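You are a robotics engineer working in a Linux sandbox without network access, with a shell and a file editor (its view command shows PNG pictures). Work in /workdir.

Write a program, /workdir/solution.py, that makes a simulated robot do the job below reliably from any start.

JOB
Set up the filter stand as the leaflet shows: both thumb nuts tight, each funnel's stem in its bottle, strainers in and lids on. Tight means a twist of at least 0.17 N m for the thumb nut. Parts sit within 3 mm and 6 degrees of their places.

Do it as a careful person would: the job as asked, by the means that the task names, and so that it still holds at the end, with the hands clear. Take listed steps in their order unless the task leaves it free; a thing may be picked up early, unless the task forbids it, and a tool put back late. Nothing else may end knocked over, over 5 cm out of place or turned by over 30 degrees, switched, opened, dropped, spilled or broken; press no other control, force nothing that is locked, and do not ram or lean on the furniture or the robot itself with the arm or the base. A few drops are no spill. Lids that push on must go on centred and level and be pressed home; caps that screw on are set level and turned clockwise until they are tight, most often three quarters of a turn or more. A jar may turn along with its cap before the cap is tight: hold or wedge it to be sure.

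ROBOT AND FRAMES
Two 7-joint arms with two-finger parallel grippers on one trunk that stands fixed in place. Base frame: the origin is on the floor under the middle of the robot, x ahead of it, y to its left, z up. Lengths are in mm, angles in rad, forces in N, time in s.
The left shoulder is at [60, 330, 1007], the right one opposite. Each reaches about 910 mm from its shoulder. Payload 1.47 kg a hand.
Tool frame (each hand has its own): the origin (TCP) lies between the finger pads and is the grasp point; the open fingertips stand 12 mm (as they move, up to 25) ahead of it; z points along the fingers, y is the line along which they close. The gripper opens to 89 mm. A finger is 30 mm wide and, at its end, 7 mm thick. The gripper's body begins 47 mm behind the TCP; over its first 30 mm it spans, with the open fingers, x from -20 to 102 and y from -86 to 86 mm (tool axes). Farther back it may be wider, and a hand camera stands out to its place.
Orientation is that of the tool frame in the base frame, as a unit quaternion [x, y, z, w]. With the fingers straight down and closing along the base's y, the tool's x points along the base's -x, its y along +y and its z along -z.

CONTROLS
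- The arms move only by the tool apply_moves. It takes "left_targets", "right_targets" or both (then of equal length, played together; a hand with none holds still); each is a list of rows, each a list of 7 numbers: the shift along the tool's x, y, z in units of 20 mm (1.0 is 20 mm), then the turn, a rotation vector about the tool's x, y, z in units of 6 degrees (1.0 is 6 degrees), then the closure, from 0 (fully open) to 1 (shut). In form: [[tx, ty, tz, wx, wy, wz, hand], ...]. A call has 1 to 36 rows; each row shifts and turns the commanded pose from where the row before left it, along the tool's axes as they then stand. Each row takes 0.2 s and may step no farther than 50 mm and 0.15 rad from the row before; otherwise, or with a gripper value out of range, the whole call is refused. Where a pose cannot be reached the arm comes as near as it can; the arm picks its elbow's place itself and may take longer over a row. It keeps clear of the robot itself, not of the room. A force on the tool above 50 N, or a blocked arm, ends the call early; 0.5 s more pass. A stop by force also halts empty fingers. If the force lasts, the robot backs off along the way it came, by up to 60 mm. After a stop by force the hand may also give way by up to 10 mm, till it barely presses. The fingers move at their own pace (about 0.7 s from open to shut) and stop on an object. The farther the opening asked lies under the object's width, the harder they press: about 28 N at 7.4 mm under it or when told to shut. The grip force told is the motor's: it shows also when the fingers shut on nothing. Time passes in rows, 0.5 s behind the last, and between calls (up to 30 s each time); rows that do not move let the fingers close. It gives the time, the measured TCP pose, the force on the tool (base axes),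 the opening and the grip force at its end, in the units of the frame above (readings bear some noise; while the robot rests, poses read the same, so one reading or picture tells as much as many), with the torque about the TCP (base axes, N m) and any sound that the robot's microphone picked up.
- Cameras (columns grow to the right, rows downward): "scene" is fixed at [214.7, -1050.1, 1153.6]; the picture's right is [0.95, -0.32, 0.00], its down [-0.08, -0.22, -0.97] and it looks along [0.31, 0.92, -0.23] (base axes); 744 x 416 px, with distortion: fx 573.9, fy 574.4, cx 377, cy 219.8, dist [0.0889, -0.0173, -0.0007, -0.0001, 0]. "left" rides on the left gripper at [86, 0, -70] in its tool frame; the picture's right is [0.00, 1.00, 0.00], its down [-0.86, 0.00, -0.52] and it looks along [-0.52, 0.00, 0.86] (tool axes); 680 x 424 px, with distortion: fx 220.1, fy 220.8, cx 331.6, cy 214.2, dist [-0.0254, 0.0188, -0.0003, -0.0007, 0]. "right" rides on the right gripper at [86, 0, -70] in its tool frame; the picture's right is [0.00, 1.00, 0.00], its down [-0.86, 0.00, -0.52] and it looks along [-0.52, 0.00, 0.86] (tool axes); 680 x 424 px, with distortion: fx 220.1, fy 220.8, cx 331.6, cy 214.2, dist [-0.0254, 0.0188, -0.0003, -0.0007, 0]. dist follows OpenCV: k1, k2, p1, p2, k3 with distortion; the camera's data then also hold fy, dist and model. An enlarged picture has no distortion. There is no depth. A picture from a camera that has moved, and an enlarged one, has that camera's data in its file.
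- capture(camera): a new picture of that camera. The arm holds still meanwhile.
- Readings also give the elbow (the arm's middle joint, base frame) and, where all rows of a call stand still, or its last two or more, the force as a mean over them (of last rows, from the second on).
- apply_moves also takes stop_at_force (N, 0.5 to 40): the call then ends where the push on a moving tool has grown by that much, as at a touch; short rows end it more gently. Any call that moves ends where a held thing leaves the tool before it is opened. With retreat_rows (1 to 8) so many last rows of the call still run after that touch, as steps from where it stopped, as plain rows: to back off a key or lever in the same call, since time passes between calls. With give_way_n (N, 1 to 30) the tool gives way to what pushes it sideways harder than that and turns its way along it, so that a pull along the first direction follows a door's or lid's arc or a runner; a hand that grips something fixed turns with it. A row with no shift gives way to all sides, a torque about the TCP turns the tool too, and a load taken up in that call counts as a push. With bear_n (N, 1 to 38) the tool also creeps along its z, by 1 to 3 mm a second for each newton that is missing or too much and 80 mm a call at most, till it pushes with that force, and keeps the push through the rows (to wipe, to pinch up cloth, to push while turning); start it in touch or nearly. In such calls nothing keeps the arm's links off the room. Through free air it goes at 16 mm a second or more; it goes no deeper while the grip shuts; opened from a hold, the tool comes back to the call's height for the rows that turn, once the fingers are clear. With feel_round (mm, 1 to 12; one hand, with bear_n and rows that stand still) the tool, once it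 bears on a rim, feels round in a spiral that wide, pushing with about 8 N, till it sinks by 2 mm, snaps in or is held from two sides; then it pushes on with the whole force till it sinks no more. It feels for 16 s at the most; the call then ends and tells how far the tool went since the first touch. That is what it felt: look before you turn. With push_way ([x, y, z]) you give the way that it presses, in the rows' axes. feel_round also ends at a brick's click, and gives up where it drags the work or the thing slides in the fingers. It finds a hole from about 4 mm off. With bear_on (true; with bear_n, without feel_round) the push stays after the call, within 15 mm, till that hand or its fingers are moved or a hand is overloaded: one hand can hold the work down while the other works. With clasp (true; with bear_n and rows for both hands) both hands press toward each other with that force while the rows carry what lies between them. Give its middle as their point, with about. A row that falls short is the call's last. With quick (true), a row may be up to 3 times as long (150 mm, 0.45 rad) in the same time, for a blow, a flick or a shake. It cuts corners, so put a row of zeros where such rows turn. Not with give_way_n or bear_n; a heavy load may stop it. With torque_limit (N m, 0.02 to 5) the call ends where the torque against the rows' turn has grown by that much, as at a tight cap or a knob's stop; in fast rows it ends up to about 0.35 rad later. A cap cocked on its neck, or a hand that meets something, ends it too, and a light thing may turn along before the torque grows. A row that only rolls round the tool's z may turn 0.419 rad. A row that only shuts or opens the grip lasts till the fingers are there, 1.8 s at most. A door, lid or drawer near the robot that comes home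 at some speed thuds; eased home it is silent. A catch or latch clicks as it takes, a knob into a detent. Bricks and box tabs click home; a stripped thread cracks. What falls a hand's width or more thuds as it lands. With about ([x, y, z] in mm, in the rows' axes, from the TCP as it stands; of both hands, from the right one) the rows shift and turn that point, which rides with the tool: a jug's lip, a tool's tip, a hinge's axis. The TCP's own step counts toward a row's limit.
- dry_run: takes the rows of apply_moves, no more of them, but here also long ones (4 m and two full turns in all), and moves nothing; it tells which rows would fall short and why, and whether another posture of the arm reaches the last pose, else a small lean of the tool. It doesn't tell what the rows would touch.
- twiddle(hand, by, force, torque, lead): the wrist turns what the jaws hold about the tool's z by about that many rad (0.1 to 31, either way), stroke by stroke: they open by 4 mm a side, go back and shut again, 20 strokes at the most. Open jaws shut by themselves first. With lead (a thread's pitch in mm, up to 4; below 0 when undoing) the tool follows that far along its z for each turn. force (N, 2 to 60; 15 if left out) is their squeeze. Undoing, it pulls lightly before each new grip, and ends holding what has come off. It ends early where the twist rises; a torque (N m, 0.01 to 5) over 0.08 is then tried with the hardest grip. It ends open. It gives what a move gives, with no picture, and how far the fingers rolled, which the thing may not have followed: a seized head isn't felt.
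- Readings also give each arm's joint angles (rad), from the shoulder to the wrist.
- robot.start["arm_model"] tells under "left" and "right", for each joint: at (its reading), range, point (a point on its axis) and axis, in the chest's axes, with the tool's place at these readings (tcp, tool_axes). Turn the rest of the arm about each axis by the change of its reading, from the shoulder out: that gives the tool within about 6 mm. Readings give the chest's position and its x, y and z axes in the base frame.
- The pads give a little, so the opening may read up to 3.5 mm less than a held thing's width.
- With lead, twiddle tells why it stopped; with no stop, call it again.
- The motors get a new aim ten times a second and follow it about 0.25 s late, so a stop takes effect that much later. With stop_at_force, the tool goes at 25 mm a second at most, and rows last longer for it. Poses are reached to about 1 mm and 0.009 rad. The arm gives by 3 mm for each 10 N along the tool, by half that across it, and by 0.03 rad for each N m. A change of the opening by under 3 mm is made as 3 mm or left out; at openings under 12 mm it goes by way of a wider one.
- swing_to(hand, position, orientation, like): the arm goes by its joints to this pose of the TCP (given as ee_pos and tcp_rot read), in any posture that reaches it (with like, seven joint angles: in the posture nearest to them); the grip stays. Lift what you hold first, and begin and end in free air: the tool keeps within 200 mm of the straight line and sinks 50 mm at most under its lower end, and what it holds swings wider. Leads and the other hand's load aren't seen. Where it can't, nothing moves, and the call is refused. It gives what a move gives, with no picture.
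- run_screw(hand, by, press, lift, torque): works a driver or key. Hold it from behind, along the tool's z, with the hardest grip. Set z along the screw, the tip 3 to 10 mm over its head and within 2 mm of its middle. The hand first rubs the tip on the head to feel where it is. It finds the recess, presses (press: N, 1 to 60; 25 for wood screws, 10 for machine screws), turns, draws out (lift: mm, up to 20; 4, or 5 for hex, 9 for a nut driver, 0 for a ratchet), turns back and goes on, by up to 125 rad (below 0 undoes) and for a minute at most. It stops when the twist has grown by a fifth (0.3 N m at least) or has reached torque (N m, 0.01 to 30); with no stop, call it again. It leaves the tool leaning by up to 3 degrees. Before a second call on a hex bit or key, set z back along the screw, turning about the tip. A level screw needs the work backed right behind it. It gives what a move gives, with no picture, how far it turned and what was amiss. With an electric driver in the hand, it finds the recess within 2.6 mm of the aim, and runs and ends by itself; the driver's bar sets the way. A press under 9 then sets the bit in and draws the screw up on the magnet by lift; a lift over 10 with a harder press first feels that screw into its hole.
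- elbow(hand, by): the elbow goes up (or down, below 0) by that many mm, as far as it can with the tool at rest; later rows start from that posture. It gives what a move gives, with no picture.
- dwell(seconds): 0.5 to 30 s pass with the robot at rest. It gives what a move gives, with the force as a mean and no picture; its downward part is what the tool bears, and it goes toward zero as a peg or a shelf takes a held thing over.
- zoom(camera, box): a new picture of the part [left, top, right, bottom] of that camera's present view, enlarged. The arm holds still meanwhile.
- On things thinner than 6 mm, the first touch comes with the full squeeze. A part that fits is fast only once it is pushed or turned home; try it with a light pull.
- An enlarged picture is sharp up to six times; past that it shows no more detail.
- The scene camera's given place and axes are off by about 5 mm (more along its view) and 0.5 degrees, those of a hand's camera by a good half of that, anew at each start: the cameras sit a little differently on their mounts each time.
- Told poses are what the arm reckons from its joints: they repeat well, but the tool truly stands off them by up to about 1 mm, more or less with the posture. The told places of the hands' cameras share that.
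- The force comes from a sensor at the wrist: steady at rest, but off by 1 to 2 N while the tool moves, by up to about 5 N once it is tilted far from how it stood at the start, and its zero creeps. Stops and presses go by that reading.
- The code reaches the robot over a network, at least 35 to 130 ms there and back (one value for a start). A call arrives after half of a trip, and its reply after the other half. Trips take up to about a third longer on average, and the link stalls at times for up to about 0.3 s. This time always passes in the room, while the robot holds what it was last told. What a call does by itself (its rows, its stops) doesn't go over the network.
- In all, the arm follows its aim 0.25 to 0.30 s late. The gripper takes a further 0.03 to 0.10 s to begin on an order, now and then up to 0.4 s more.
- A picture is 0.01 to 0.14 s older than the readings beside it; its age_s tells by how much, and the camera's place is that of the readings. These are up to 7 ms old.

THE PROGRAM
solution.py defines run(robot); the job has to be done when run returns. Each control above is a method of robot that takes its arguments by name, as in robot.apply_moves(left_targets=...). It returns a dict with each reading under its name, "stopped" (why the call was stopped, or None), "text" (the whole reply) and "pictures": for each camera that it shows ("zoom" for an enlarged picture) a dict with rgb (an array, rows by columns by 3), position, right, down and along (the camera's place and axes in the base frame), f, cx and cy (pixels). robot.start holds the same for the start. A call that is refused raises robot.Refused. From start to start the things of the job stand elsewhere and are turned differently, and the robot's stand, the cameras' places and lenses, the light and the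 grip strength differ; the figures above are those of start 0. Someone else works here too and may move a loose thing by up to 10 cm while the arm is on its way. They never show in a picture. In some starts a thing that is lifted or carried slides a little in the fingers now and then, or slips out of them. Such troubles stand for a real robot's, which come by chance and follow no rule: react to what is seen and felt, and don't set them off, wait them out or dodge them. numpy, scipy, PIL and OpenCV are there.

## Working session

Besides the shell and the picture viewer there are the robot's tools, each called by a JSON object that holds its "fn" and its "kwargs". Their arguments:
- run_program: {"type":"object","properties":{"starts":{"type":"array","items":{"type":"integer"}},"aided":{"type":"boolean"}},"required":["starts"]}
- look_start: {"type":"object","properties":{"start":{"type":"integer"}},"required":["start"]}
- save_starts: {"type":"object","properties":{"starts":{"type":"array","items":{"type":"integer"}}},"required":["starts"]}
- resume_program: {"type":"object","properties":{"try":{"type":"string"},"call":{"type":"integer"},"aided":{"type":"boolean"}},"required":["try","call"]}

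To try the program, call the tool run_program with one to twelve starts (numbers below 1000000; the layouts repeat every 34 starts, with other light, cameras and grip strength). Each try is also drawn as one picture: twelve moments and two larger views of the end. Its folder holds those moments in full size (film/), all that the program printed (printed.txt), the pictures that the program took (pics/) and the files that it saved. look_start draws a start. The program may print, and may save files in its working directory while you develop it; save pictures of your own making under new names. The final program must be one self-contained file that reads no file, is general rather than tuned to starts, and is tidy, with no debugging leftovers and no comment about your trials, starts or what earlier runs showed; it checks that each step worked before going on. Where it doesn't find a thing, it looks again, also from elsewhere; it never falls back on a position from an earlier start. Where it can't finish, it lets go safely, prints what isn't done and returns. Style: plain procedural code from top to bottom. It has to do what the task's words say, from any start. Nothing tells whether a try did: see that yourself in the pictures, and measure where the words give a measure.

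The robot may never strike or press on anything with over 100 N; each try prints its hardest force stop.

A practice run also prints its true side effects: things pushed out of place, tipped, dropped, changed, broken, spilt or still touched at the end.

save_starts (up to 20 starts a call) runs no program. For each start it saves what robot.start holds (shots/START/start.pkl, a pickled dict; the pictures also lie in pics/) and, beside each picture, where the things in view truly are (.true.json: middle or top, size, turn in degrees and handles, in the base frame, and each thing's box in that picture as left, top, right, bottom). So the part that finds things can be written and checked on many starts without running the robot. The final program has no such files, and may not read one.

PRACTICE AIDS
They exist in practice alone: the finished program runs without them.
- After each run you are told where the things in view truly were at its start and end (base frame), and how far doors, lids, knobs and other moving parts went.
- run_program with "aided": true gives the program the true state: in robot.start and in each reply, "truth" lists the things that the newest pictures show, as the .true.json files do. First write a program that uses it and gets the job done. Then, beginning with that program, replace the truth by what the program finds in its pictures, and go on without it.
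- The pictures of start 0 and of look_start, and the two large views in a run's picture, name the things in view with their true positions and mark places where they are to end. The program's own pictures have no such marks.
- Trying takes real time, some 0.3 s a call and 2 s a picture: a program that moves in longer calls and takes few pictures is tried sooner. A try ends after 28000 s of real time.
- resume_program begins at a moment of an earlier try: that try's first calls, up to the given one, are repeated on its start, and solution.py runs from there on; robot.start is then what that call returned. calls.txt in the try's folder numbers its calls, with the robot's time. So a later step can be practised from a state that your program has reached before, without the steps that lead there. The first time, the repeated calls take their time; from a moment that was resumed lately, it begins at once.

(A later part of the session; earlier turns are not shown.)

```bash
cd /workdir && cat src/10_head.py src/20_shapes.py src/30_fit.py
```

```text
"""Sets up the filter stand in the leaflet's order: bottles, posts, bridge, nuts, funnels, strainers, lids.

Lengths are in mm, angles in rad. A pose is a 4 x 4 matrix; a part's own frame has its origin
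under the middle of its foot and z up.
"""
import functools
import itertools
import operator
from types import SimpleNamespace

import cv2
import numpy as np
from scipy import ndimage, optimize
from scipy.spatial.transform import Rotation

DEG = np.pi / 180
UP = np.array([0.0, 0.0, 1.0])
HANDS = ("left", "right")
TABLE = 740.0
first = operator.itemgetter(0)


# ---------------------------------------------------------------- poses

def frame(position=(0, 0, 0), turn=(0, 0, 0)):
    pose = np.eye(4)
    pose[:3, :3] = Rotation.from_rotvec(np.array(turn, float)).as_matrix()
    pose[:3, 3] = position
    return pose


def upright(x, y, z, yaw=0.0):
    return frame((x, y, z), (0, 0, yaw))


def inverse(pose):
    return np.linalg.inv(pose)


def carry(pose, points):
    return np.asarray(points, float) @ pose[:3, :3].T + pose[:3, 3]


def shifted(pose, shift):
    return frame(shift) @ pose


def turned(pose, turn, point):
    return frame(point, turn) @ frame(-np.asarray(point, float)) @ pose


def turn_of(pose):
    return Rotation.from_matrix(pose[:3, :3]).as_rotvec()


def yaw_of(pose):
    return np.arctan2(pose[1, 0], pose[0, 0])


def lean_of(pose):
    return np.arccos(np.clip(pose[2, 2], -1, 1))


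def wrap(angle, period=2 * np.pi):
    return (angle + period / 2) % period - period / 2


def norm(vectors):
    return np.linalg.norm(vectors, axis=-1)


# ---------------------------------------------------------------- shapes of the parts

def lathe(levels, x=0.0, y=0.0, solid=True):
    """A round body or hole; levels are (z, radius)."""
    z, radius = np.array(levels, float).T
    return SimpleNamespace(round=True, z=z, a=radius, b=radius, at=np.array([x, y, 0.0]), solid=solid)


def prism(levels, x=0.0, y=0.0, solid=True):
    """A four-sided body or hole; levels are (z, half length, half width)."""
    z, a, b = np.array(levels, float).T
    return SimpleNamespace(round=False, z=z, a=a, b=b, at=np.array([x, y, 0.0]), solid=solid)


POST_X, BOTTLE_X = 88.0, 36.0
SHAPES = {
    "base": [prism([(0, 108, 48), (24, 108, 48)])]
    + [lathe([(18, 24.6), (23, 24.6), (24, 25.6)], s * BOTTLE_X, solid=False) for s in (-1, 1)]
    + [prism([(6, 7.2, 7.2), (23, 7.2, 7.2), (24, 8.2, 8.2)], s * POST_X, solid=False) for s in (-1, 1)],
    "bridge": [prism([(0, 106, 29), (12, 106, 29)])]
    + [lathe([(0, 23.2), (11, 23.2), (12, 24.2)], s * BOTTLE_X, solid=False) for s in (-1, 1)]
    + [lathe([(0, 4.7), (11, 4.7), (12, 5.7)], s * POST_X, solid=False) for s in (-1, 1)],
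    "bottle": [lathe([(0, 24), (64, 24), (78, 11.3), (92, 11.3)]), lathe([(78, 9.3), (92, 9.3)], solid=False)],
    "post": [prism([(0, 6.95, 6.95), (146.5, 6.95, 6.95)]), lathe([(146.5, 3.85), (169, 3.85), (170, 2.9)])],
    "nut": [lathe([(0, 12.2), (13, 12.2)]), lathe([(0, 4.2), (13, 4.2)], solid=False)],
    "funnel": [lathe([(0, 3.5), (34, 3.7), (64, 22.7), (68.3, 22.7)]), lathe([(68.3, 27), (82, 27)]),
               lathe([(34, 2.6), (69.5, 21.3), (69.6, 24.4), (81, 24.4), (82, 25.3)], solid=False)],
    "strainer": [lathe([(0, 2), (32, 20.5)]), lathe([(32, 24), (40.3, 24)]), lathe([(40.3, 27), (51, 27)]),
                 lathe([(1, 1.6), (33.2, 19.4), (33.4, 22), (51, 23.3)], solid=False)],
    "lid": [lathe([(0, 22), (6, 22)]), lathe([(6, 27), (9.5, 27), (12, 7), (26.6, 7)])],
    "block": [prism([(0, 55, 45), (26, 55, 45)])],
    "rack": [prism([(0, 78, 78), (78, 78, 78)])]
    + [lathe([(72, 23.5), (78, 23.5)], 40 * s, 40 * t, solid=False) for s in (-1, 1) for t in (-1, 1)],
}

# The edges of one fully open finger that stand out against the table, in the tool frame.
FINGER_EDGES = np.array([[(-10, 44.4, 10.15), (10, 44.4, 10.15)], [(-14.5, 44.4, -8), (-14.5, 44.4, 7)],
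                         [(14.1, 47.4, 11.13), (14.1, 50.4, 11.13)], [(16, 51.3, 0), (16, 51.3, 9)]])


def height_of(kind):
    return max(body.z[-1] for body in SHAPES[kind])


def depth_in(body, points):
    """About how deep the points lie in a body; below zero outside of it."""
    x, y, z = np.moveaxis(points - body.at, -1, 0)
    a, b = np.interp(z, body.z, body.a), np.interp(z, body.z, body.b)
    side = a - np.hypot(x, y) if body.round else np.minimum(a - abs(x), b - abs(y))
    beyond = 0 if body.solid else 1.0
    return np.minimum(side, np.minimum(z - body.z[0], body.z[-1] - z) + beyond)


def hidden(kind, points, eye):
    """Which points (in a part's frame) that part hides from the eye."""
    way = eye - points
    way /= norm(way)[:, None]
    samples = points[:, None] + way[:, None] * (0.6 * 1.13 ** np.arange(48))[:, None]
    inside = np.zeros(samples.shape[:2], bool)
    for body in SHAPES[kind]:
        if body.solid:
            inside |= depth_in(body, samples) > 0.12
        else:
            inside &= depth_in(body, samples) < -0.12
    return inside.any(axis=1)


def outline(kind, eye, spacing):
    """Points and directions of the edges that a part shows to an eye given in its frame."""
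    points, ways = [], []

    def line(p, q):
        count = max(1, int(norm(q - p) / spacing))
        if norm(q - p) > 2:
            points.append(p + np.outer((np.arange(count) + 0.5) / count, q - p))
            ways.append(np.tile((q - p) / norm(q - p), (count, 1)))

    if kind == "fingers":
        for ends in np.vstack([FINGER_EDGES, FINGER_EDGES * (1, -1, 1)]):
            line(*ends)
        return np.vstack(points), np.vstack(ways)
    for body in SHAPES[kind]:
        if body.round:
            offset = eye - body.at
            for z, radius in zip(body.z, body.a):
                angle = np.linspace(0, 2 * np.pi, max(10, int(2 * np.pi * radius / spacing)), endpoint=False)
                points.append(body.at + np.c_[radius * np.cos(angle), radius * np.sin(angle), z + 0 * angle])
                ways.append(np.c_[-np.sin(angle), np.cos(angle), 0 * angle])
            for i in range(len(body.z) - 1 if body.solid else 0):
                slope = (body.a[i + 1] - body.a[i]) / (body.z[i + 1] - body.z[i])
                cosine = (body.a[i] + slope * (offset[2] - body.z[i])) / (norm(offset[:2]) + 1e-6)
                for sign in (-1, 1) if abs(cosine) < 1 else ():
                    angle = np.arctan2(offset[1], offset[0]) + sign * np.arccos(cosine)
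                    line(*[body.at + (body.a[j] * np.cos(angle), body.a[j] * np.sin(angle), body.z[j])
                           for j in (i, i + 1)])
        else:
            corners = [[body.at + (s * a, t * b, z) for s, t in ((1, 1), (-1, 1), (-1, -1), (1, -1))]
                       for z, a, b in zip(body.z, body.a, body.b)]
            for i, k in itertools.product(range(len(corners)), range(4)):
                line(corners[i][k - 1], corners[i][k])
                if i:
                    line(corners[i - 1][k], corners[i][k])
    points, ways = np.vstack(points), np.vstack(ways)
    seen = ~hidden(kind, points, eye)
    return points[seen], ways[seen]


def tip_reach(width):
    """How far the fingertips stand ahead of the TCP at this opening."""
    return np.sqrt(55.0 ** 2 - (width / 2 - 9.0) ** 2) - 30.0


def hand_boxes(width):
    """The camera and the gripper as boxes (low corner, high corner) in the tool frame."""
    tip, half = tip_reach(width), width / 2
    boxes = [((60, -24, -105), (104, 24, -55)), ((-38, -62, -200), (38, 62, -62)), ((-20, -45, -62), (20, 45, -47)),
             ((-56, -22, -132), (-38, 22, -77))]
    for sign in (-1, 1):
        for x, inner, outer, back, front in ((15, 0, 8, 22, 0), (15, 0, 13, 42, 22), (14, 2, 28, 62, 40),
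                                             (16, -half + 10, 40, 95, 58)):
            y = sorted((sign * (half + inner), sign * (half + outer)))
            boxes.append(((-x, y[0], tip - back), (x, y[1], tip - front)))
    return np.array(boxes, float)


def behind_boxes(boxes, points, eye):
    way = (points - eye)[:, None]
    way = np.where(abs(way) < 1e-9, 1e-9, way)
    low, high = (boxes[:, 0] - eye) / way, (boxes[:, 1] - eye) / way
    enter, leave = np.minimum(low, high).max(axis=2), np.maximum(low, high).min(axis=2)
    return ((enter < leave) & (enter < 1) & (leave > 0)).any(axis=1)


# ---------------------------------------------------------------- fitting shapes to pictures

def project(view, points):
    """Pixels and depths of points of the room."""
    local = carry(inverse(view.pose), points)
    depth = local[..., 2]
    x, y = np.moveaxis(local[..., :2] / np.maximum(depth, 1.0)[..., None], -1, 0)
    k1, k2, p1, p2, k3 = view.dist
    r2 = np.minimum(x * x + y * y, 4.0)
    gain = 1 + r2 * (k1 + r2 * (k2 + r2 * k3))
    u = x * gain + 2 * p1 * x * y + p2 * (r2 + 2 * x * x)
    v = y * gain + p1 * (r2 + 2 * y * y) + 2 * p2 * x * y
    pixels = np.stack([view.fx * u + view.cx, view.fy * v + view.cy], axis=-1)
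    return np.where(depth[..., None] > 10, pixels, -1e4), depth


def sample(image, pixels):
    return cv2.remap(image, pixels.astype(np.float32), None, cv2.INTER_LINEAR)


def make_view(picture, correction, tool=None, width=0.0):
    told = np.eye(4)
    told[:3] = np.c_[picture["right"], picture["down"], picture["along"], picture["position"]]
    told[:3, :3] = Rotation.from_matrix(told[:3, :3]).as_matrix()
    return SimpleNamespace(told=told, pose=told @ correction, tool=tool, width=width, rgb=picture["rgb"],
                           fx=picture["f"], fy=picture.get("fy", picture["f"]), cx=picture["cx"], cy=picture["cy"],
                           dist=picture.get("dist", (0, 0, 0, 0, 0)), tint=None)


def slopes_of(view):
    """The picture's colour slopes along its columns and rows, and the slope that mere grain gives."""
    smooth = cv2.GaussianBlur(view.rgb.astype(np.float32), (0, 0), 1.0)
    light = cv2.blur(smooth.mean(axis=2), (31, 31))[..., None] + 40
    du, dv = (cv2.Scharr(smooth, cv2.CV_32F, i, 1 - i) / (32 * light) for i in (1, 0))
    return du, dv, max(0.004, 3 * np.percentile(norm(du[::3, ::3]), 40))


def in_sight(view, points, others=()):
    """Which points the picture shows, neither behind the gripper nor behind one of the other parts."""
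    pixels, _ = project(view, points)
    size = np.array(view.rgb.shape[1::-1])
    seen = ((pixels > 3) & (pixels < size - 4)).all(axis=1)
    eye = view.pose[:3, 3]
    if view.tool is not None:
        local = inverse(view.tool)
        seen &= ~behind_boxes(hand_boxes(view.width)[1:], carry(local, points), carry(local, eye))
    for other in others:
        local = inverse(other.pose)
        if seen.any():
            seen[seen] = ~hidden(other.kind, carry(local, points[seen]), carry(local, eye))
    return seen


def find_edges(view, slopes, kind, pose, reach, others, spacing):
    """For each visible point of a part's outline: the picture's edges within reach across it.

    Gives the points, the direction in the room in which each is measured, the edges' offsets (mm),
    their weights and the size of a pixel there; None if the part is out of sight.
    """
    points, ways = outline(kind, carry(inverse(pose), view.pose[:3, 3]), spacing)
    points, ways = carry(pose, points), ways @ pose[:3, :3].T
    across = np.cross(ways, points - view.pose[:3, 3])
    seen = in_sight(view, points, others) & (norm(across) > 0.15 * norm(points - view.pose[:3, 3]))
    if seen.sum() < 8:
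        return None
    points, ways, across = points[seen], ways[seen], across[seen] / norm(across[seen])[:, None]
    pixels, _ = project(view, points)
    along = project(view, points + 0.1 * ways)[0] - pixels
    along /= norm(along)[:, None]
    normal = along[:, ::-1] * (1, -1)
    scale = ((project(view, points + 0.1 * across)[0] - pixels) * normal).sum(axis=1) * 10
    normal, scale = normal * np.sign(scale)[:, None], abs(scale)
    count = int(min(120, reach * np.median(scale))) + 4
    steps = np.arange(-count, count + 1)
    du, dv, grain = slopes
    line = pixels[:, None] + steps[:, None] * normal[:, None]
    gu, gv = [sum(sample(d, line + t * along[:, None]) for t in (-1.5, 0, 1.5)) / 3 for d in (du, dv)]
    strength = norm(gu * normal[:, None, :1] + gv * normal[:, None, 1:])
    askew = norm(gu * along[:, None, :1] + gv * along[:, None, 1:])
    before, here, after = strength[:, :-2], strength[:, 1:-1], strength[:, 2:]
    weight = here ** 2 / (here ** 2 + grain ** 2 + 6 * askew[:, 1:-1] ** 2) * (0.6 + 0.4 * here / (here + 6 * grain))
    weight *= (here > before) & (here >= after)
    offset = steps[1:-1] + 0.5 * (before - after) / np.minimum(before - 2 * here + after, -1e-9)
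    best = np.argsort(-weight, axis=1)[:, :int(5 + reach)]
    weight, offset = np.take_along_axis(weight, best, 1), np.take_along_axis(offset, best, 1)
    return points, across, np.where(weight > 0, offset, 0) / scale[:, None], weight, 1 / scale


def agreement(moves, offset, weight, width):
    """How well each outline point, moved across by so much, lies on an edge of the picture."""
    return weight * np.exp(-0.5 * ((offset - moves[..., None]) / width[:, None]) ** 2)


def fit(kind, pose, views, freedom, others=(), pivot=None, spacing=2.0):
    """The pose near the given one at which a part's outline lies best on the pictures' edges.

    freedom has a row (shift, turn) for each way in which the part may be off, as long as it may be off.
    Gives the pose, the share of the visible outline that lies on edges, and that outline's length.
    """
    freedom = np.array(freedom, float)
    pivot = carry(pose, (0, 0, height_of(kind))) if pivot is None else pivot
    random, pictures = np.random.default_rng(0), [(view, slopes_of(view)) for view in views]
    start, total, score, length = pose, np.zeros(len(freedom)), 0.0, 0.0
    size = np.mean(norm(carry(pose, outline(kind, np.array([90.0, 0, 400]), 6)[0]) - pivot))
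    reach = (norm(freedom[:, :3]) + 1.3 * size * norm(freedom[:, 3:])).max() * 1.3
    for stage, widths in enumerate(((1.0, 0.7), (0.6, 0.4), (0.3, 0.25, 0.2))):
        found = [find_edges(*picture, kind, pose, (reach, 3.0, 1.5)[stage], others, spacing * (1.5, 1, 1)[stage])
                 for picture in pictures]
        found = [edges for edges in found if edges is not None]
        if not found:
            return start, 0.0, 0.0
        columns = min(edges[2].shape[1] for edges in found)
        points, across, pixel = (np.concatenate([edges[i] for edges in found]) for i in (0, 1, 4))
        offset, weight = (np.vstack([edges[i][:, :columns] for edges in found]) for i in (2, 3))
        centre = pivot + total @ freedom[:, :3]
        effect = np.c_[across, np.cross(points - centre, across)] @ freedom.T
        trials = np.zeros((1, len(freedom)))
        if stage == 0:
            trials = np.vstack([trials, random.uniform(-1, 1, (400 * len(freedom), len(freedom)))])
            trials[1::2] *= 0.5
            blur = np.hypot(max(0.8, reach / 10), 0.6 * pixel)
            grid = np.linspace(-reach * 1.5, reach * 1.5, 121)
            table = agreement(np.tile(grid[:, None], (1, len(points))), offset, weight, blur).max(axis=2)
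            index = np.clip(np.rint((trials @ effect.T - grid[0]) / (grid[1] - grid[0])), 0, 120).astype(int)
            trials = trials[np.argsort(-table[index, np.arange(len(points))].sum(axis=1))[:10]]
        elif stage == 1:
            nudge = 1.0 / np.maximum(abs(effect).mean(axis=0) * 1.5, 1.0)
            trials = np.vstack([trials, np.diag(nudge), -np.diag(nudge)])
        for width in np.repeat(widths, 3):
            blur = np.hypot(width, 0.5 * pixel)
            match = agreement(trials @ effect.T, offset, weight, blur)
            pull = match / (match.sum(axis=2, keepdims=True) + 0.1) * weight / blur[:, None] ** 2
            stiffness = np.einsum("ni,tn,nj->tij", effect, pull.sum(axis=2), effect, optimize=True)
            force = (pull * offset).sum(axis=2) @ effect - 4 * total
            trials = np.linalg.solve(stiffness + 4 * np.eye(len(freedom)), force[..., None])[..., 0]
        scores = agreement(trials @ effect.T, offset, weight, blur).max(axis=2).mean(axis=1)
        step = trials[scores.argmax()] @ freedom
        total = total + trials[scores.argmax()]
        pose = shifted(turned(pose, step[3:], centre), step[:3])
        score, length = scores.max(), len(points) * spacing
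    return pose, score, length


def free(x=0.0, y=0.0, z=0.0, roll=0.0, pitch=0.0, yaw=0.0, axes=np.eye(4)):
    """Rows of freedom for fit: shifts (mm) along and turns (degrees) about the axes of a pose."""
    rows = np.diag([x, y, z, roll * DEG, pitch * DEG, yaw * DEG])
    rows = rows[rows.any(axis=1)]
    return np.c_[rows[:, :3] @ axes[:3, :3].T, rows[:, 3:] @ axes[:3, :3].T]
```

```bash
cd /workdir && cat src/40_arm.py src/50_plan.py
```

```text
# ---------------------------------------------------------------- the arms

class Trouble(Exception):
    """A step did not work."""


state = SimpleNamespace()


def call(control, **arguments):
    try:
        reply = getattr(state.robot, control)(**arguments)
    except state.robot.Refused as refusal:
        raise Trouble(f"{control} was refused ({refusal})") from refusal
    if "left_ee_pos" in reply:
        state.reading = reply
    return reply


def tool_of(hand):
    pose = frame(state.reading[hand + "_ee_pos"])
    pose[:3, :3] = Rotation.from_quat(state.reading[hand + "_tcp_rot"]).as_matrix()
    return pose


def width_of(hand):
    return state.reading[hand + "_gripper_width"]


def force_of(hand):
    return np.array(state.reading[hand + "_force"])


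def twist_of(hand):
    return state.reading[hand + "_torque"][2]


def joints_of(hand):
    return np.array(state.reading[hand + "_joint angles"])


def tool_pose(position, heading, tilt=0.0):
    """Fingers down, the camera on the side of the heading, and the fingers leaning that way by tilt."""
    return frame(position, (0, 0, heading)) @ np.diag([1.0, -1.0, -1.0, 1.0]) @ frame(turn=(0, tilt, 0))


def heading_of(tool):
    return np.arctan2(tool[0, 1], -tool[1, 1])


def shoulder(hand):
    return state.chest + state.model[hand]["point"][0]


def bearing(hand, point):
    x, y, _ = point - shoulder(hand)
    return np.arctan2(y, x)


def forward(hand, joints):
    """The tool's pose, the joints' axes and a point on each."""
    model = state.model[hand]
    axes, points = np.array(model["axis"]), np.array(model["point"])
    turns = Rotation.from_rotvec(axes * (joints - model["at"])[:, None]).as_matrix()
    turn, shift = np.eye(3), state.chest
    for i in range(7):
        own_shift = points[i] - turns[i] @ points[i]
        axes[i], points[i] = turn @ axes[i], turn @ points[i] + shift
        turn, shift = turn @ turns[i], shift + turn @ own_shift
    pose = np.eye(4)
    pose[:3, :3], pose[:3, 3] = turn @ np.array(model["tool_axes"]).T, turn @ model["tcp"] + shift
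    return pose, axes, points


def follow(hand, joints, goal, rounds=2, twist=None):
    """Joint angles for a pose by least change, as the arm finds them, or with the upper arm rolled to twist."""
    for _ in range(rounds):
        pose, axes, points = forward(hand, joints)
        effect = np.vstack([np.cross(axes, pose[:3, 3] - points).T / 300, axes.T])
        error = np.r_[(goal[:3, 3] - pose[:3, 3]) / 300, turn_of(goal @ inverse(pose))]
        if twist is not None:
            effect, error = np.vstack([effect, np.eye(7)[2]]), np.r_[error, twist - joints[2]]
        step = effect.T @ np.linalg.solve(effect @ effect.T + 1e-4 * np.eye(len(error)), error)
        joints = joints + step / max(1.0, abs(step).max() / 0.4)
    return joints


def postures_along(hand, joints, poses):
    return list(itertools.accumulate(poses, functools.partial(follow, hand), initial=joints))


def posture(hand, goal):
    """The wanted joint angles at a pose: the elbow up, and the left one off the side wall."""
    mirror = -1 if hand == "left" else 1
    azimuth = bearing(hand, goal[:3, 3])
    seed = np.array([mirror * azimuth, 0.4, 0, 1.5, 0, 1.0, -mirror * wrap(heading_of(goal) - azimuth)])
    level = follow(hand, seed, goal, 10, twist=0.0)
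    return follow(hand, level, goal, 3, twist=-np.clip(level[1], -0.5, 0.5) if hand == "left" else 0.0)


def supple(hand, joints):
    """Whether the joints are inside their ranges and the wrist is away from its singular posture."""
    low, high = np.array(state.model[hand]["range"]).T
    return ((joints > low + 0.1) & (joints < high - 0.1)).all() and abs(joints[4]) < 1.7 and joints[5] > 0.17


def comfortable(hand, joints, goal):
    """Whether these joint angles reach the pose with room to move."""
    off = inverse(goal) @ forward(hand, joints)[0]
    return norm(off[:3, 3]) < 3 and norm(turn_of(off)) < 0.02 and 0.47 < joints[3] < 2.9 and supple(hand, joints)


def stretch(hand, tool):
    """How far the wrist is from the shoulder; the arm spans 635 at the most."""
    way = tool[:3, 3] - 247 * tool[:3, 2] - shoulder(hand)
    along = way @ tool[:3, 2]
    return np.hypot(along, norm(way - along * tool[:3, 2]) - 76)


def within_reach(hand, tool, limit=625.0):
    """The pose, drawn level toward the shoulder as far as the arm's length asks."""
    for _ in range(4):
        azimuth = bearing(hand, tool[:3, 3])
        excess = max(0.0, stretch(hand, tool) - limit)
        tool = shifted(tool, -excess * np.array([np.cos(azimuth), np.sin(azimuth), 0]))
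    return tool


def between(hand, start, goal, step=40.0, turn=0.14, wrist=None):
    """Poses from start to goal; from its last joint's angle on, the wrist rolls the way that its range allows."""
    azimuths = [bearing(hand, pose[:3, 3]) for pose in (start, goal)]
    rolls = [wrap(heading_of(pose) - azimuth) for pose, azimuth in zip((start, goal), azimuths)]
    if wrist is not None:
        wrist *= 1 if hand == "left" else -1
        rolls[0] = wrist + wrap(rolls[0] - wrist)
    headings = np.add(azimuths, rolls)
    if abs(wrap(headings[1] - headings[0])) < 0.2:
        headings[1] = headings[0] + wrap(headings[1] - headings[0])
    leans = [inverse(tool_pose(pose[:3, 3], heading)) @ pose for pose, heading in zip((start, goal), headings)]
    change, roll = turn_of(inverse(leans[0]) @ leans[1]), headings[1] - headings[0]
    shift = goal[:3, 3] - start[:3, 3]
    count = int(np.ceil(max(norm(shift) / step, np.hypot(roll, norm(change)) / turn, 1)))
    return [tool_pose(start[:3, 3] + t * shift, headings[0] + t * roll) @ leans[0] @ frame(turn=t * change)
            for t in np.arange(1, count + 1) / count]


def rows_for(start, poses, closure):
    steps = [inverse(a) @ b for a, b in zip([start] + poses, poses)]
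    return [[*map(float, step[:3, 3] / 20), *map(float, turn_of(step) / (6 * DEG)), closure] for step in steps]


def steps_to(start, goal, step):
    """Poses along the straight line from start to the position of goal."""
    shift = (goal - start)[:3, 3]
    count = int(np.ceil(norm(shift) / step - 0.01))
    return [shifted(start, shift * (i + 1) / count) for i in range(count)]


def check_hold(hand):
    part = state.held[hand]
    if part and width_of(hand) < GRIPS[part.kind][0] - 5.5:
        part.pose, part.lost, state.held[hand] = tool_of(hand) @ part.in_hand, True, None
        raise Trouble(f"the {part.kind} is out of the fingers")


def drive(hand, poses, **options):
    """Moves through the poses; tells why the move was stopped, or None.

    Rows go on from the commanded pose, of which state.aim keeps track.
    """
    rows = rows_for(state.aim[hand], poses, state.closure[hand])
    size = int(np.ceil(len(rows) / np.ceil(len(rows) / 36)))
    for i in range(0, len(rows), size):
        stopped = call("apply_moves", **{hand + "_targets": rows[i:i + size]}, **options)["stopped"]
        if stopped:
            break
    off = inverse(poses[-1]) @ tool_of(hand)
    share = 1.0 if stopped or norm(off[:3, 3]) > 7 else 0.0 if options else 0.4
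    state.aim[hand] = poses[-1] @ frame(share * off[:3, 3], share * turn_of(off))
    check_hold(hand)
    return stopped


def glide(hand, poses, **options):
    """Moves through poses at which nothing should be met."""
    if drive(hand, poses + poses[-1:], **options) or norm(force_of(hand)) > 14:
        raise Trouble(f"the {hand} hand met something")
    if norm((tool_of(hand) - poses[-1])[:3, 3]) > 15:
        raise Trouble(f"the {hand} hand did not get there")


def slide(hand, goal, step=30.0, **options):
    """Moves straight to a pose near by."""
    glide(hand, between(hand, state.aim[hand], goal, step, 0.1), **options)


def settle(hand, goal, point=(0, 0, 15), tolerance=0.5):
    """Moves to a pose near by and corrects until a point that rides with the tool is right above its place."""
    for _ in range(3):
        slide(hand, goal)
        if norm((carry(goal, point) - carry(tool_of(hand), point))[:2]) < tolerance:
            break


def closure_for(width):
    return float(np.clip(1 - width / 88.8, 0, 1))


def set_opening(hand, *widths):
    """Takes the fingers through these openings, a row for each."""
    state.closure[hand] = closure_for(widths[-1])
    call("apply_moves", **{hand + "_targets": [[0.0] * 6 + [closure_for(width)] for width in widths]})


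def swing(hand, joints):
    """Takes the arm by its joints to these angles."""
    start = joints_of(hand)
    for stop in np.linspace(start, joints, int(abs(joints - start)[:6].max() / 0.9) + 2)[1:]:
        pose = forward(hand, stop)[0]
        stopped = call("swing_to", hand=hand, position=pose[:3, 3].tolist(), like=stop.tolist(),
                       orientation=Rotation.from_matrix(pose[:3, :3]).as_quat().tolist())["stopped"]
        state.aim[hand] = tool_of(hand)
        check_hold(hand)
        if stopped:
            raise Trouble(f"the {hand} arm met something")


# ---------------------------------------------------------------- keeping clear of things

def thing(kind, pose):
    return SimpleNamespace(kind=kind, pose=pose, home=pose, placed=False, lost=False, failed=[])


def box_points(low, high, spacing):
    axes = [np.linspace(a, b, int(np.ceil((b - a) / spacing)) + 1) for a, b in zip(low, high)]
    points = np.stack(np.meshgrid(*axes), axis=-1).reshape(-1, 3)
    return points[((points == low) | (points == high)).any(axis=1)]


def hand_points(width):
    return points_of_hand(round(width))


@functools.cache
def points_of_hand(width):
    return np.vstack([box_points(low, high, 8 if high[2] > -30 else 14) for low, high in hand_boxes(width)])


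def fingertips(width):
    return [(x, side * (width / 2 + out), tip_reach(width)) for x in (-15, 0, 15) for side in (-1, 1) for out in (0, 8)]


@functools.cache
def part_points(kind):
    points = []
    for body in SHAPES[kind]:
        for z in np.linspace(body.z[0], body.z[-1], int((body.z[-1] - body.z[0]) / 12) + 2) if body.solid else ():
            a, b = np.interp(z, body.z, body.a), np.interp(z, body.z, body.b)
            angle = np.arange(12) * np.pi / 6
            points.append(np.c_[a * np.cos(angle), a * np.sin(angle), z + 0 * angle] if body.round
                          else box_points(np.array([-a, -b, z]), np.array([a, b, z]), 12))
    return np.vstack(points)


def gap_to(item, points):
    """The least distance from the points to a thing, its holes taken as filled."""
    x, y, z = carry(inverse(item.pose), points).T
    gap = np.inf
    for body in SHAPES[item.kind]:
        if body.solid:
            a, b = np.interp(z, body.z, body.a), np.interp(z, body.z, body.b)
            side = np.hypot(x, y) - a if body.round else np.maximum(abs(x) - a, abs(y) - b)
            beyond = np.maximum(body.z[0] - z, z - body.z[-1])
            gaps = np.where((side > 0) & (beyond > 0), np.hypot(side, beyond), np.maximum(side, beyond))
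            gap = min(gap, gaps.min())
    return gap


def clearance(points, items):
    low, high = points.min(axis=0) - 170, points.max(axis=0) + 170
    near = [item for item in items if ((item.pose[:2, 3] > low[:2]) & (item.pose[:2, 3] < high[:2])).all()]
    points = points[points[:, 2] < TABLE + 280]
    return min([gap_to(item, points) for item in near if len(points)] + [100.0])


def wall_y():
    """The side wall, taken to stand as close beside the parts as it can."""
    return max([485.0] + [max(item.home[1, 3] + 100, item.pose[1, 3] + 30) for item in state.things])


def leaflet_x():
    """The foot of the leaflet, which leans back from behind the parts, taken to stand as close to them as it can."""
    return max([725.0] + [max(item.home[0, 3] + 45, item.pose[0, 3] + 30) for item in state.things])


def room_clearance(points):
    """The gap to the side wall and to the leaflet."""
    return min(wall_y() - points[:, 1].max(), (leaflet_x() + 0.45 * (points[:, 2] - TABLE) - points[:, 0]).min())


def gaps_at(hand, joints, points, items):
    """In a posture, the gaps from the hand's points to the things, from the arm to them, and from both to the room."""
    tool, axes, pivots = forward(hand, joints)
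    wrist, elbow, points = pivots[5], pivots[3], carry(tool, points)
    forearm = axes[4] * np.sign(axes[4] @ (elbow - wrist))
    balls = np.vstack([wrist + np.outer((-50, 0, 50), axes[5]), wrist + np.outer((70, 140, 210), forearm),
                       carry(tool, [(0, 0, -247), (0, 0, -200)])])
    return np.array([clearance(points, items), min(clearance(balls, items), balls[:, 2].min() - TABLE) - 50,
                     min(room_clearance(points), room_clearance(balls) - 50, wall_y() - 135 - elbow[1])])


def crossings(hand, start, over, last):
    """Ways across from one posture to another, each as (stops of a swing or None for a straight move, postures)."""
    straight = postures_along(hand, start, over)
    if abs(straight[-1] - last).max() < 0.45 and all(supple(hand, joints) for joints in straight[1:]):
        yield None, straight
    for count in (1, 2, 3):
        stops = [posture(hand, over[len(over) * i // count]) for i in range(1, count)] + [last]
        if all(supple(hand, joints) for joints in stops[:-1]):
            yield stops, np.vstack([np.linspace(a, b, 2 + 16 // count) for a, b in zip([start] + stops, stops)])


def route(hand, goal):
    """The lowest way to a pose that keeps clear of everything: the poses up, over and down, and a swing's stops."""
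    start, held = state.aim[hand], state.held[hand]
    points = np.vstack([hand_points(width)[::3] for width in (width_of(hand), 88.8 * (1 - state.closure[hand]))])
    if held:
        points = np.vstack([hand_points(width_of(hand))[::3], carry(held.in_hand, part_points(held.kind))])
    items = [item for item in state.things if item is not held]
    now, wanted = follow(hand, joints_of(hand), start), posture(hand, goal)
    needed = [np.minimum((16, 10, 10), gaps_at(hand, joints, points, items) - 2) for joints in (now, wanted)]
    short = norm(goal[:2, 3] - start[:2, 3]) < 30 and norm(turn_of(inverse(start) @ goal)) < 0.3
    level = TABLE + (120 if state.surveyed else 230)
    drop = max(pose[2, 3] - carry(pose, points)[:, 2].min() for pose in (start, goal))
    limit = max(628, stretch(hand, start), stretch(hand, goal))
    best = (-np.inf,)
    for height in (min(start[2, 3], goal[2, 3]) if short else level + drop) + np.arange(0, 240, 20):
        tops = [within_reach(hand, shifted(pose, max(0, height - pose[2, 3]) * UP), limit) for pose in (start, goal)]
        up, down = steps_to(start, tops[0], 30), steps_to(tops[1], goal, 30)
        rise, fall = postures_along(hand, now, up), postures_along(hand, wanted, steps_to(goal, tops[1], 30))
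        over = [within_reach(hand, pose, limit) for pose in between(hand, *tops, 30, wrist=rise[-1][6])]
        ends = min((gaps_at(hand, joints, points, items) - least).min()
                   for leg, least in zip((rise, fall), needed) for joints in leg)
        for stops, postures in crossings(hand, rise[-1], over, fall[-1]):
            near = short and not stops
            least = np.maximum(np.minimum(*needed), (-np.inf if near else 20, -np.inf, -np.inf))
            sag = 0 if near else min(carry(forward(hand, joints)[0], points)[:, 2].min() for joints in postures) - level
            margin = min(ends, sag + 10, *((gaps_at(hand, q, points, items) - least).min() for q in postures))
            if margin >= 0:
                return up, over, down, stops
            if margin > best[0] + 1:
                best = margin, up, over, down, stops
    if best[0] < -20:
        raise Trouble(f"no clear way for the {hand} hand")
    return best[1:]


def travel(hand, goal):
    """Takes a hand to a pose in free air, with the other hand out of the way."""
    other = HANDS[1 - HANDS.index(hand)]
    if state.busy == other:
        park(other)
    state.busy = hand
    up, over, down, stops = route(hand, goal)
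    if not stops:
        return glide(hand, up + over + down)
    glide(hand, [state.aim[hand]] + up)
    for stop in stops:
        swing(hand, stop)
    return glide(hand, over[-1:] + down)


def park(hand):
    travel(hand, tool_pose((480, 300, 1400), 0, 70 * DEG) if hand == "left" else tool_pose((420, -470, 1100), 0))
    state.busy = None


# ---------------------------------------------------------------- choosing a grip

# The width across the grip, and the lowest and the highest place for the fingertips on the part.
GRIPS = {"bottle": (48, 38, 62), "post": (14, 108, 130), "bridge": (58, 1.5, 10.5), "nut": (24, 1.5, 11.5),
         "funnel": (54, 69.5, 80.5), "strainer": (54, 41.8, 49.5), "lid": (14, 13.5, 25)}

# How far a part goes down from where it enters until it sits.
ENTRY = {"bottle": 6, "post": 18, "bridge": 23.5, "nut": 11.5, "funnel": 68, "strainer": 40, "lid": 6}

# The thread's pitch, and half of the turn that the hand gives a nut in one stroke.
PITCH, STROKE = 1.25, 45 * DEG

# For a change of grip on the table: the leans (degrees) at which a part may be let go, each with that at which it rests.
RELEASES = {"bottle": ((0, 0),), "post": ((90, 90),), "bridge": ((0, 0),), "nut": ((0, 0), (25, 0)), "lid": ((0, 0),),
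            "funnel": ((70.5, 70.5), (100, 70.5)), "strainer": ((58, 58), (95, 58))}


def resting(kind, x, y, z, lean, yaw):
    """The pose of a part whose top leans toward yaw, with its middle over x, y and its lowest point at z."""
    pose = frame(turn=yaw * UP) @ frame(turn=(0, lean, 0)) @ frame((0, 0, -height_of(kind) / 2))
    return shifted(pose, (x, y, z - carry(pose, part_points(kind))[:, 2].min()))


def toppled(part):
    return lean_of(part.pose) > 25 * DEG


@functools.cache
def grip_on(kind, heading, tilt, along, lying):
    """The tool's pose in the frame of a part that it holds at a tilt from its axis; None if the palm is in the way.

    The more the hand is tilted, the farther the leading corner of its fingertips reaches past the axis.
    """
    width, low, high = GRIPS[kind]
    slant, side, flipped = np.arcsin(abs(np.sin(tilt))), -1 if tilt < 0 else 1, abs(tilt) > np.pi / 2
    past = min(8, slant / (3 * DEG) - 15, width / 2 - 1.5 - 30 * np.cos(slant) if lying else np.inf)
    tool = (frame(turn=heading * UP) @ tool_pose((side * past + along, 0, high if flipped else low), 0, tilt)
            @ frame((15 * (-side if flipped else side), 0, -tip_reach(width))))
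    body = np.vstack([box_points(*box, 4) for box in hand_boxes(width)[[0, 2, 3]]])
    return tool if gap_to(thing(kind, np.eye(4)), carry(tool, body)) > 3 else None


def lifted(tool, rise):
    """The pose drawn up, square to the line along which the fingers close."""
    way = UP - tool[2, 1] * tool[:3, 1]
    return shifted(tool, rise * way / way[2])


def rise_over(kind, pose, tool):
    """How far the hand goes up from its grip until the fingertips are level with the part's top."""
    return carry(pose, part_points(kind))[:, 2].max() - carry(tool, fingertips(GRIPS[kind][0]))[:, 2].min()


def draw_out(part):
    """How far a part has to go straight up to be free of what it stands in."""
    foot = part.pose[None, :3, 3] + UP
    holders = [item for item in state.things if item is not part and gap_to(item, foot) < 3]
    return max([0] + [item.pose[2, 3] + height_of(item.kind) - part.pose[2, 3] for item in holders]) + 18


def grip_cost(hand, tool, width, opening, lift, items):
    """How awkward it is to work at this pose and up to lift above it; inf where it can't be done."""
    if tool[2, 2] > -np.cos(60 * DEG) or abs(tool[2, 1]) > 0.3:
        return np.inf
    roll = abs(wrap(heading_of(tool) - bearing(hand, tool[:3, 3])))
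    reach = max(stretch(hand, tool), stretch(hand, shifted(tool, lift * UP)))
    if roll > 150 * DEG or reach > 633:
        return np.inf
    points, tips = carry(tool, hand_points(opening)), carry(tool, fingertips(width))
    room = room_clearance(points)
    if room < -15 or min(points[:, 2].min(), tips[:, 2].min(), TABLE + clearance(tips, items)) < TABLE - 1.5:
        return np.inf
    points = np.vstack([points, carry(lifted(tool, 25), hand_points(opening))[points[:, 2] < tool[2, 3] + 70]])
    bridge = [item for item in items if item.kind == "bridge" and item.placed]
    gap = clearance(points, [item for item in items if not (item.kind == "bridge" and item.placed)])
    if min(gap, clearance(points, bridge)) < 0.5:
        return np.inf
    blind = clearance(carry(tool, np.linspace((86, 0, -70), (20, 0, 10), 8)), items) < 12
    return (20 / (gap + 1) + max(0, 25 - room) / 8 + max(0, reach - 600) / 15 + (roll / (150 * DEG)) ** 2 * 0.7 + blind
            + np.arccos(min(1.0, -tool[2, 2])) / (24 * DEG))


def grips_at(part, pose, choices, task):
    """For each choice (hand, tilt, along) that can "take", "rest" or "seat" a part at a pose: (cost, tool's pose)."""
    kind, width, grips = part.kind, GRIPS[part.kind][0], {}
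    items = [item for item in state.things if item is not part]
    opening, rise = (width + 16, draw_out(part)) if task == "take" else (width + 9, ENTRY[kind] + 6)
    for hand, tilt, along in choices:
        headings = np.arange(0, 360, {"post": 90, "bridge": 180, "nut": 30}.get(kind, 15)) * DEG
        strokes = kind == "nut" and task == "seat"
        if strokes:
            headings = bearing(hand, pose[:3, 3]) - yaw_of(pose) + STROKE * np.array([1, 0, -1])
        tools = [pose @ hold for hold in (grip_on(kind, heading, tilt, along, toppled(part)) for heading in headings)
                 if hold is not None]
        options = [(grip_cost(hand, tool, width, opening, rise, items), tool) for tool in tools]
        options = [(max(options, key=first)[0], tools[0])] if strokes and tools else sorted(options, key=first)
        for cost, tool in options[:6]:
            if cost < np.inf and comfortable(hand, joints := posture(hand, tool), tool):
                if (gaps_at(hand, joints, hand_points(opening), items)[1:] > (5, -15)).all():
                    grips[hand, tilt, along] = cost + abs(along) / 40, tool
                    break
    return grips


def best_pair(part, picks, places):
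    """The cheapest choice that works at both ends, as (cost, choice, tool's pose at the one end and at the other)."""
    pairs = [(picks[choice][0] + places[choice][0] + 3 * part.failed.count(choice), choice, picks[choice][1],
              places[choice][1]) for choice in picks if choice in places]
    return min(pairs, key=first, default=(np.inf,))


def rests_for(part):
    """Poses on bare table at which a part may be let go, each with the pose that it then takes; near ones first."""
    kind, room = part.kind, cv2.distanceTransform(state.bare.astype(np.uint8), cv2.DIST_L2, 5) * CELL
    items = [item for item in state.things if item is not part]
    spots = [(x, y) for x in range(360, int(leaflet_x()) - 40, 40) for y in range(-360, int(wall_y()) - 80, 40)]
    for x, y in sorted(spots, key=lambda spot: norm(spot - part.pose[:2, 3])):
        for leans in RELEASES[kind][:None if toppled(part) else 1]:
            for yaw in np.arange(0, 360, 30 if leans[0] or kind == "bridge" else 360) * DEG:
                poses = [resting(kind, x, y, TABLE, lean * DEG, yaw) for lean in leans]
                points = carry(poses[1], part_points(kind))
                if sample(room, (points[None, :, :2] - CORNER) / CELL).min() > 20 and clearance(points, items) > 25:
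                    yield poses


def plan_move(part, seat):
    """The best move of a part: to its seat or, where no one grip does that, to a rest on the table on the way there.

    Gives the choice of grip, the tool's poses at both ends, and the pose at that rest or None.
    """
    tilts = np.arange(-176, 180, 8) if toppled(part) else np.arange(0, 60, 8)
    choices = list(itertools.product(HANDS, tilts * DEG, (0, -20, 20, -40, 40) if part.kind == "bridge" else (0,)))
    picks, places = grips_at(part, part.pose, choices, "take"), grips_at(part, seat, choices, "seat")
    best = *best_pair(part, picks, places), None
    rests = rests_for(part) if picks and places and best[0] == np.inf else ()
    for number, (release, rest) in enumerate(rests):
        cost, *move = best_pair(part, picks, grips_at(part, release, picks, "rest"))
        if cost < best[0]:
            cost += min(30, best_pair(part, grips_at(part, rest, places, "take"), places)[0])
            best = (cost, *move, rest) if cost < best[0] else best
        if best[0] < 10 + number / 20:
            break
    if best[0] == np.inf:
        raise Trouble(f"no grip reaches the {part.kind} and its place")
    return best[1:]
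```

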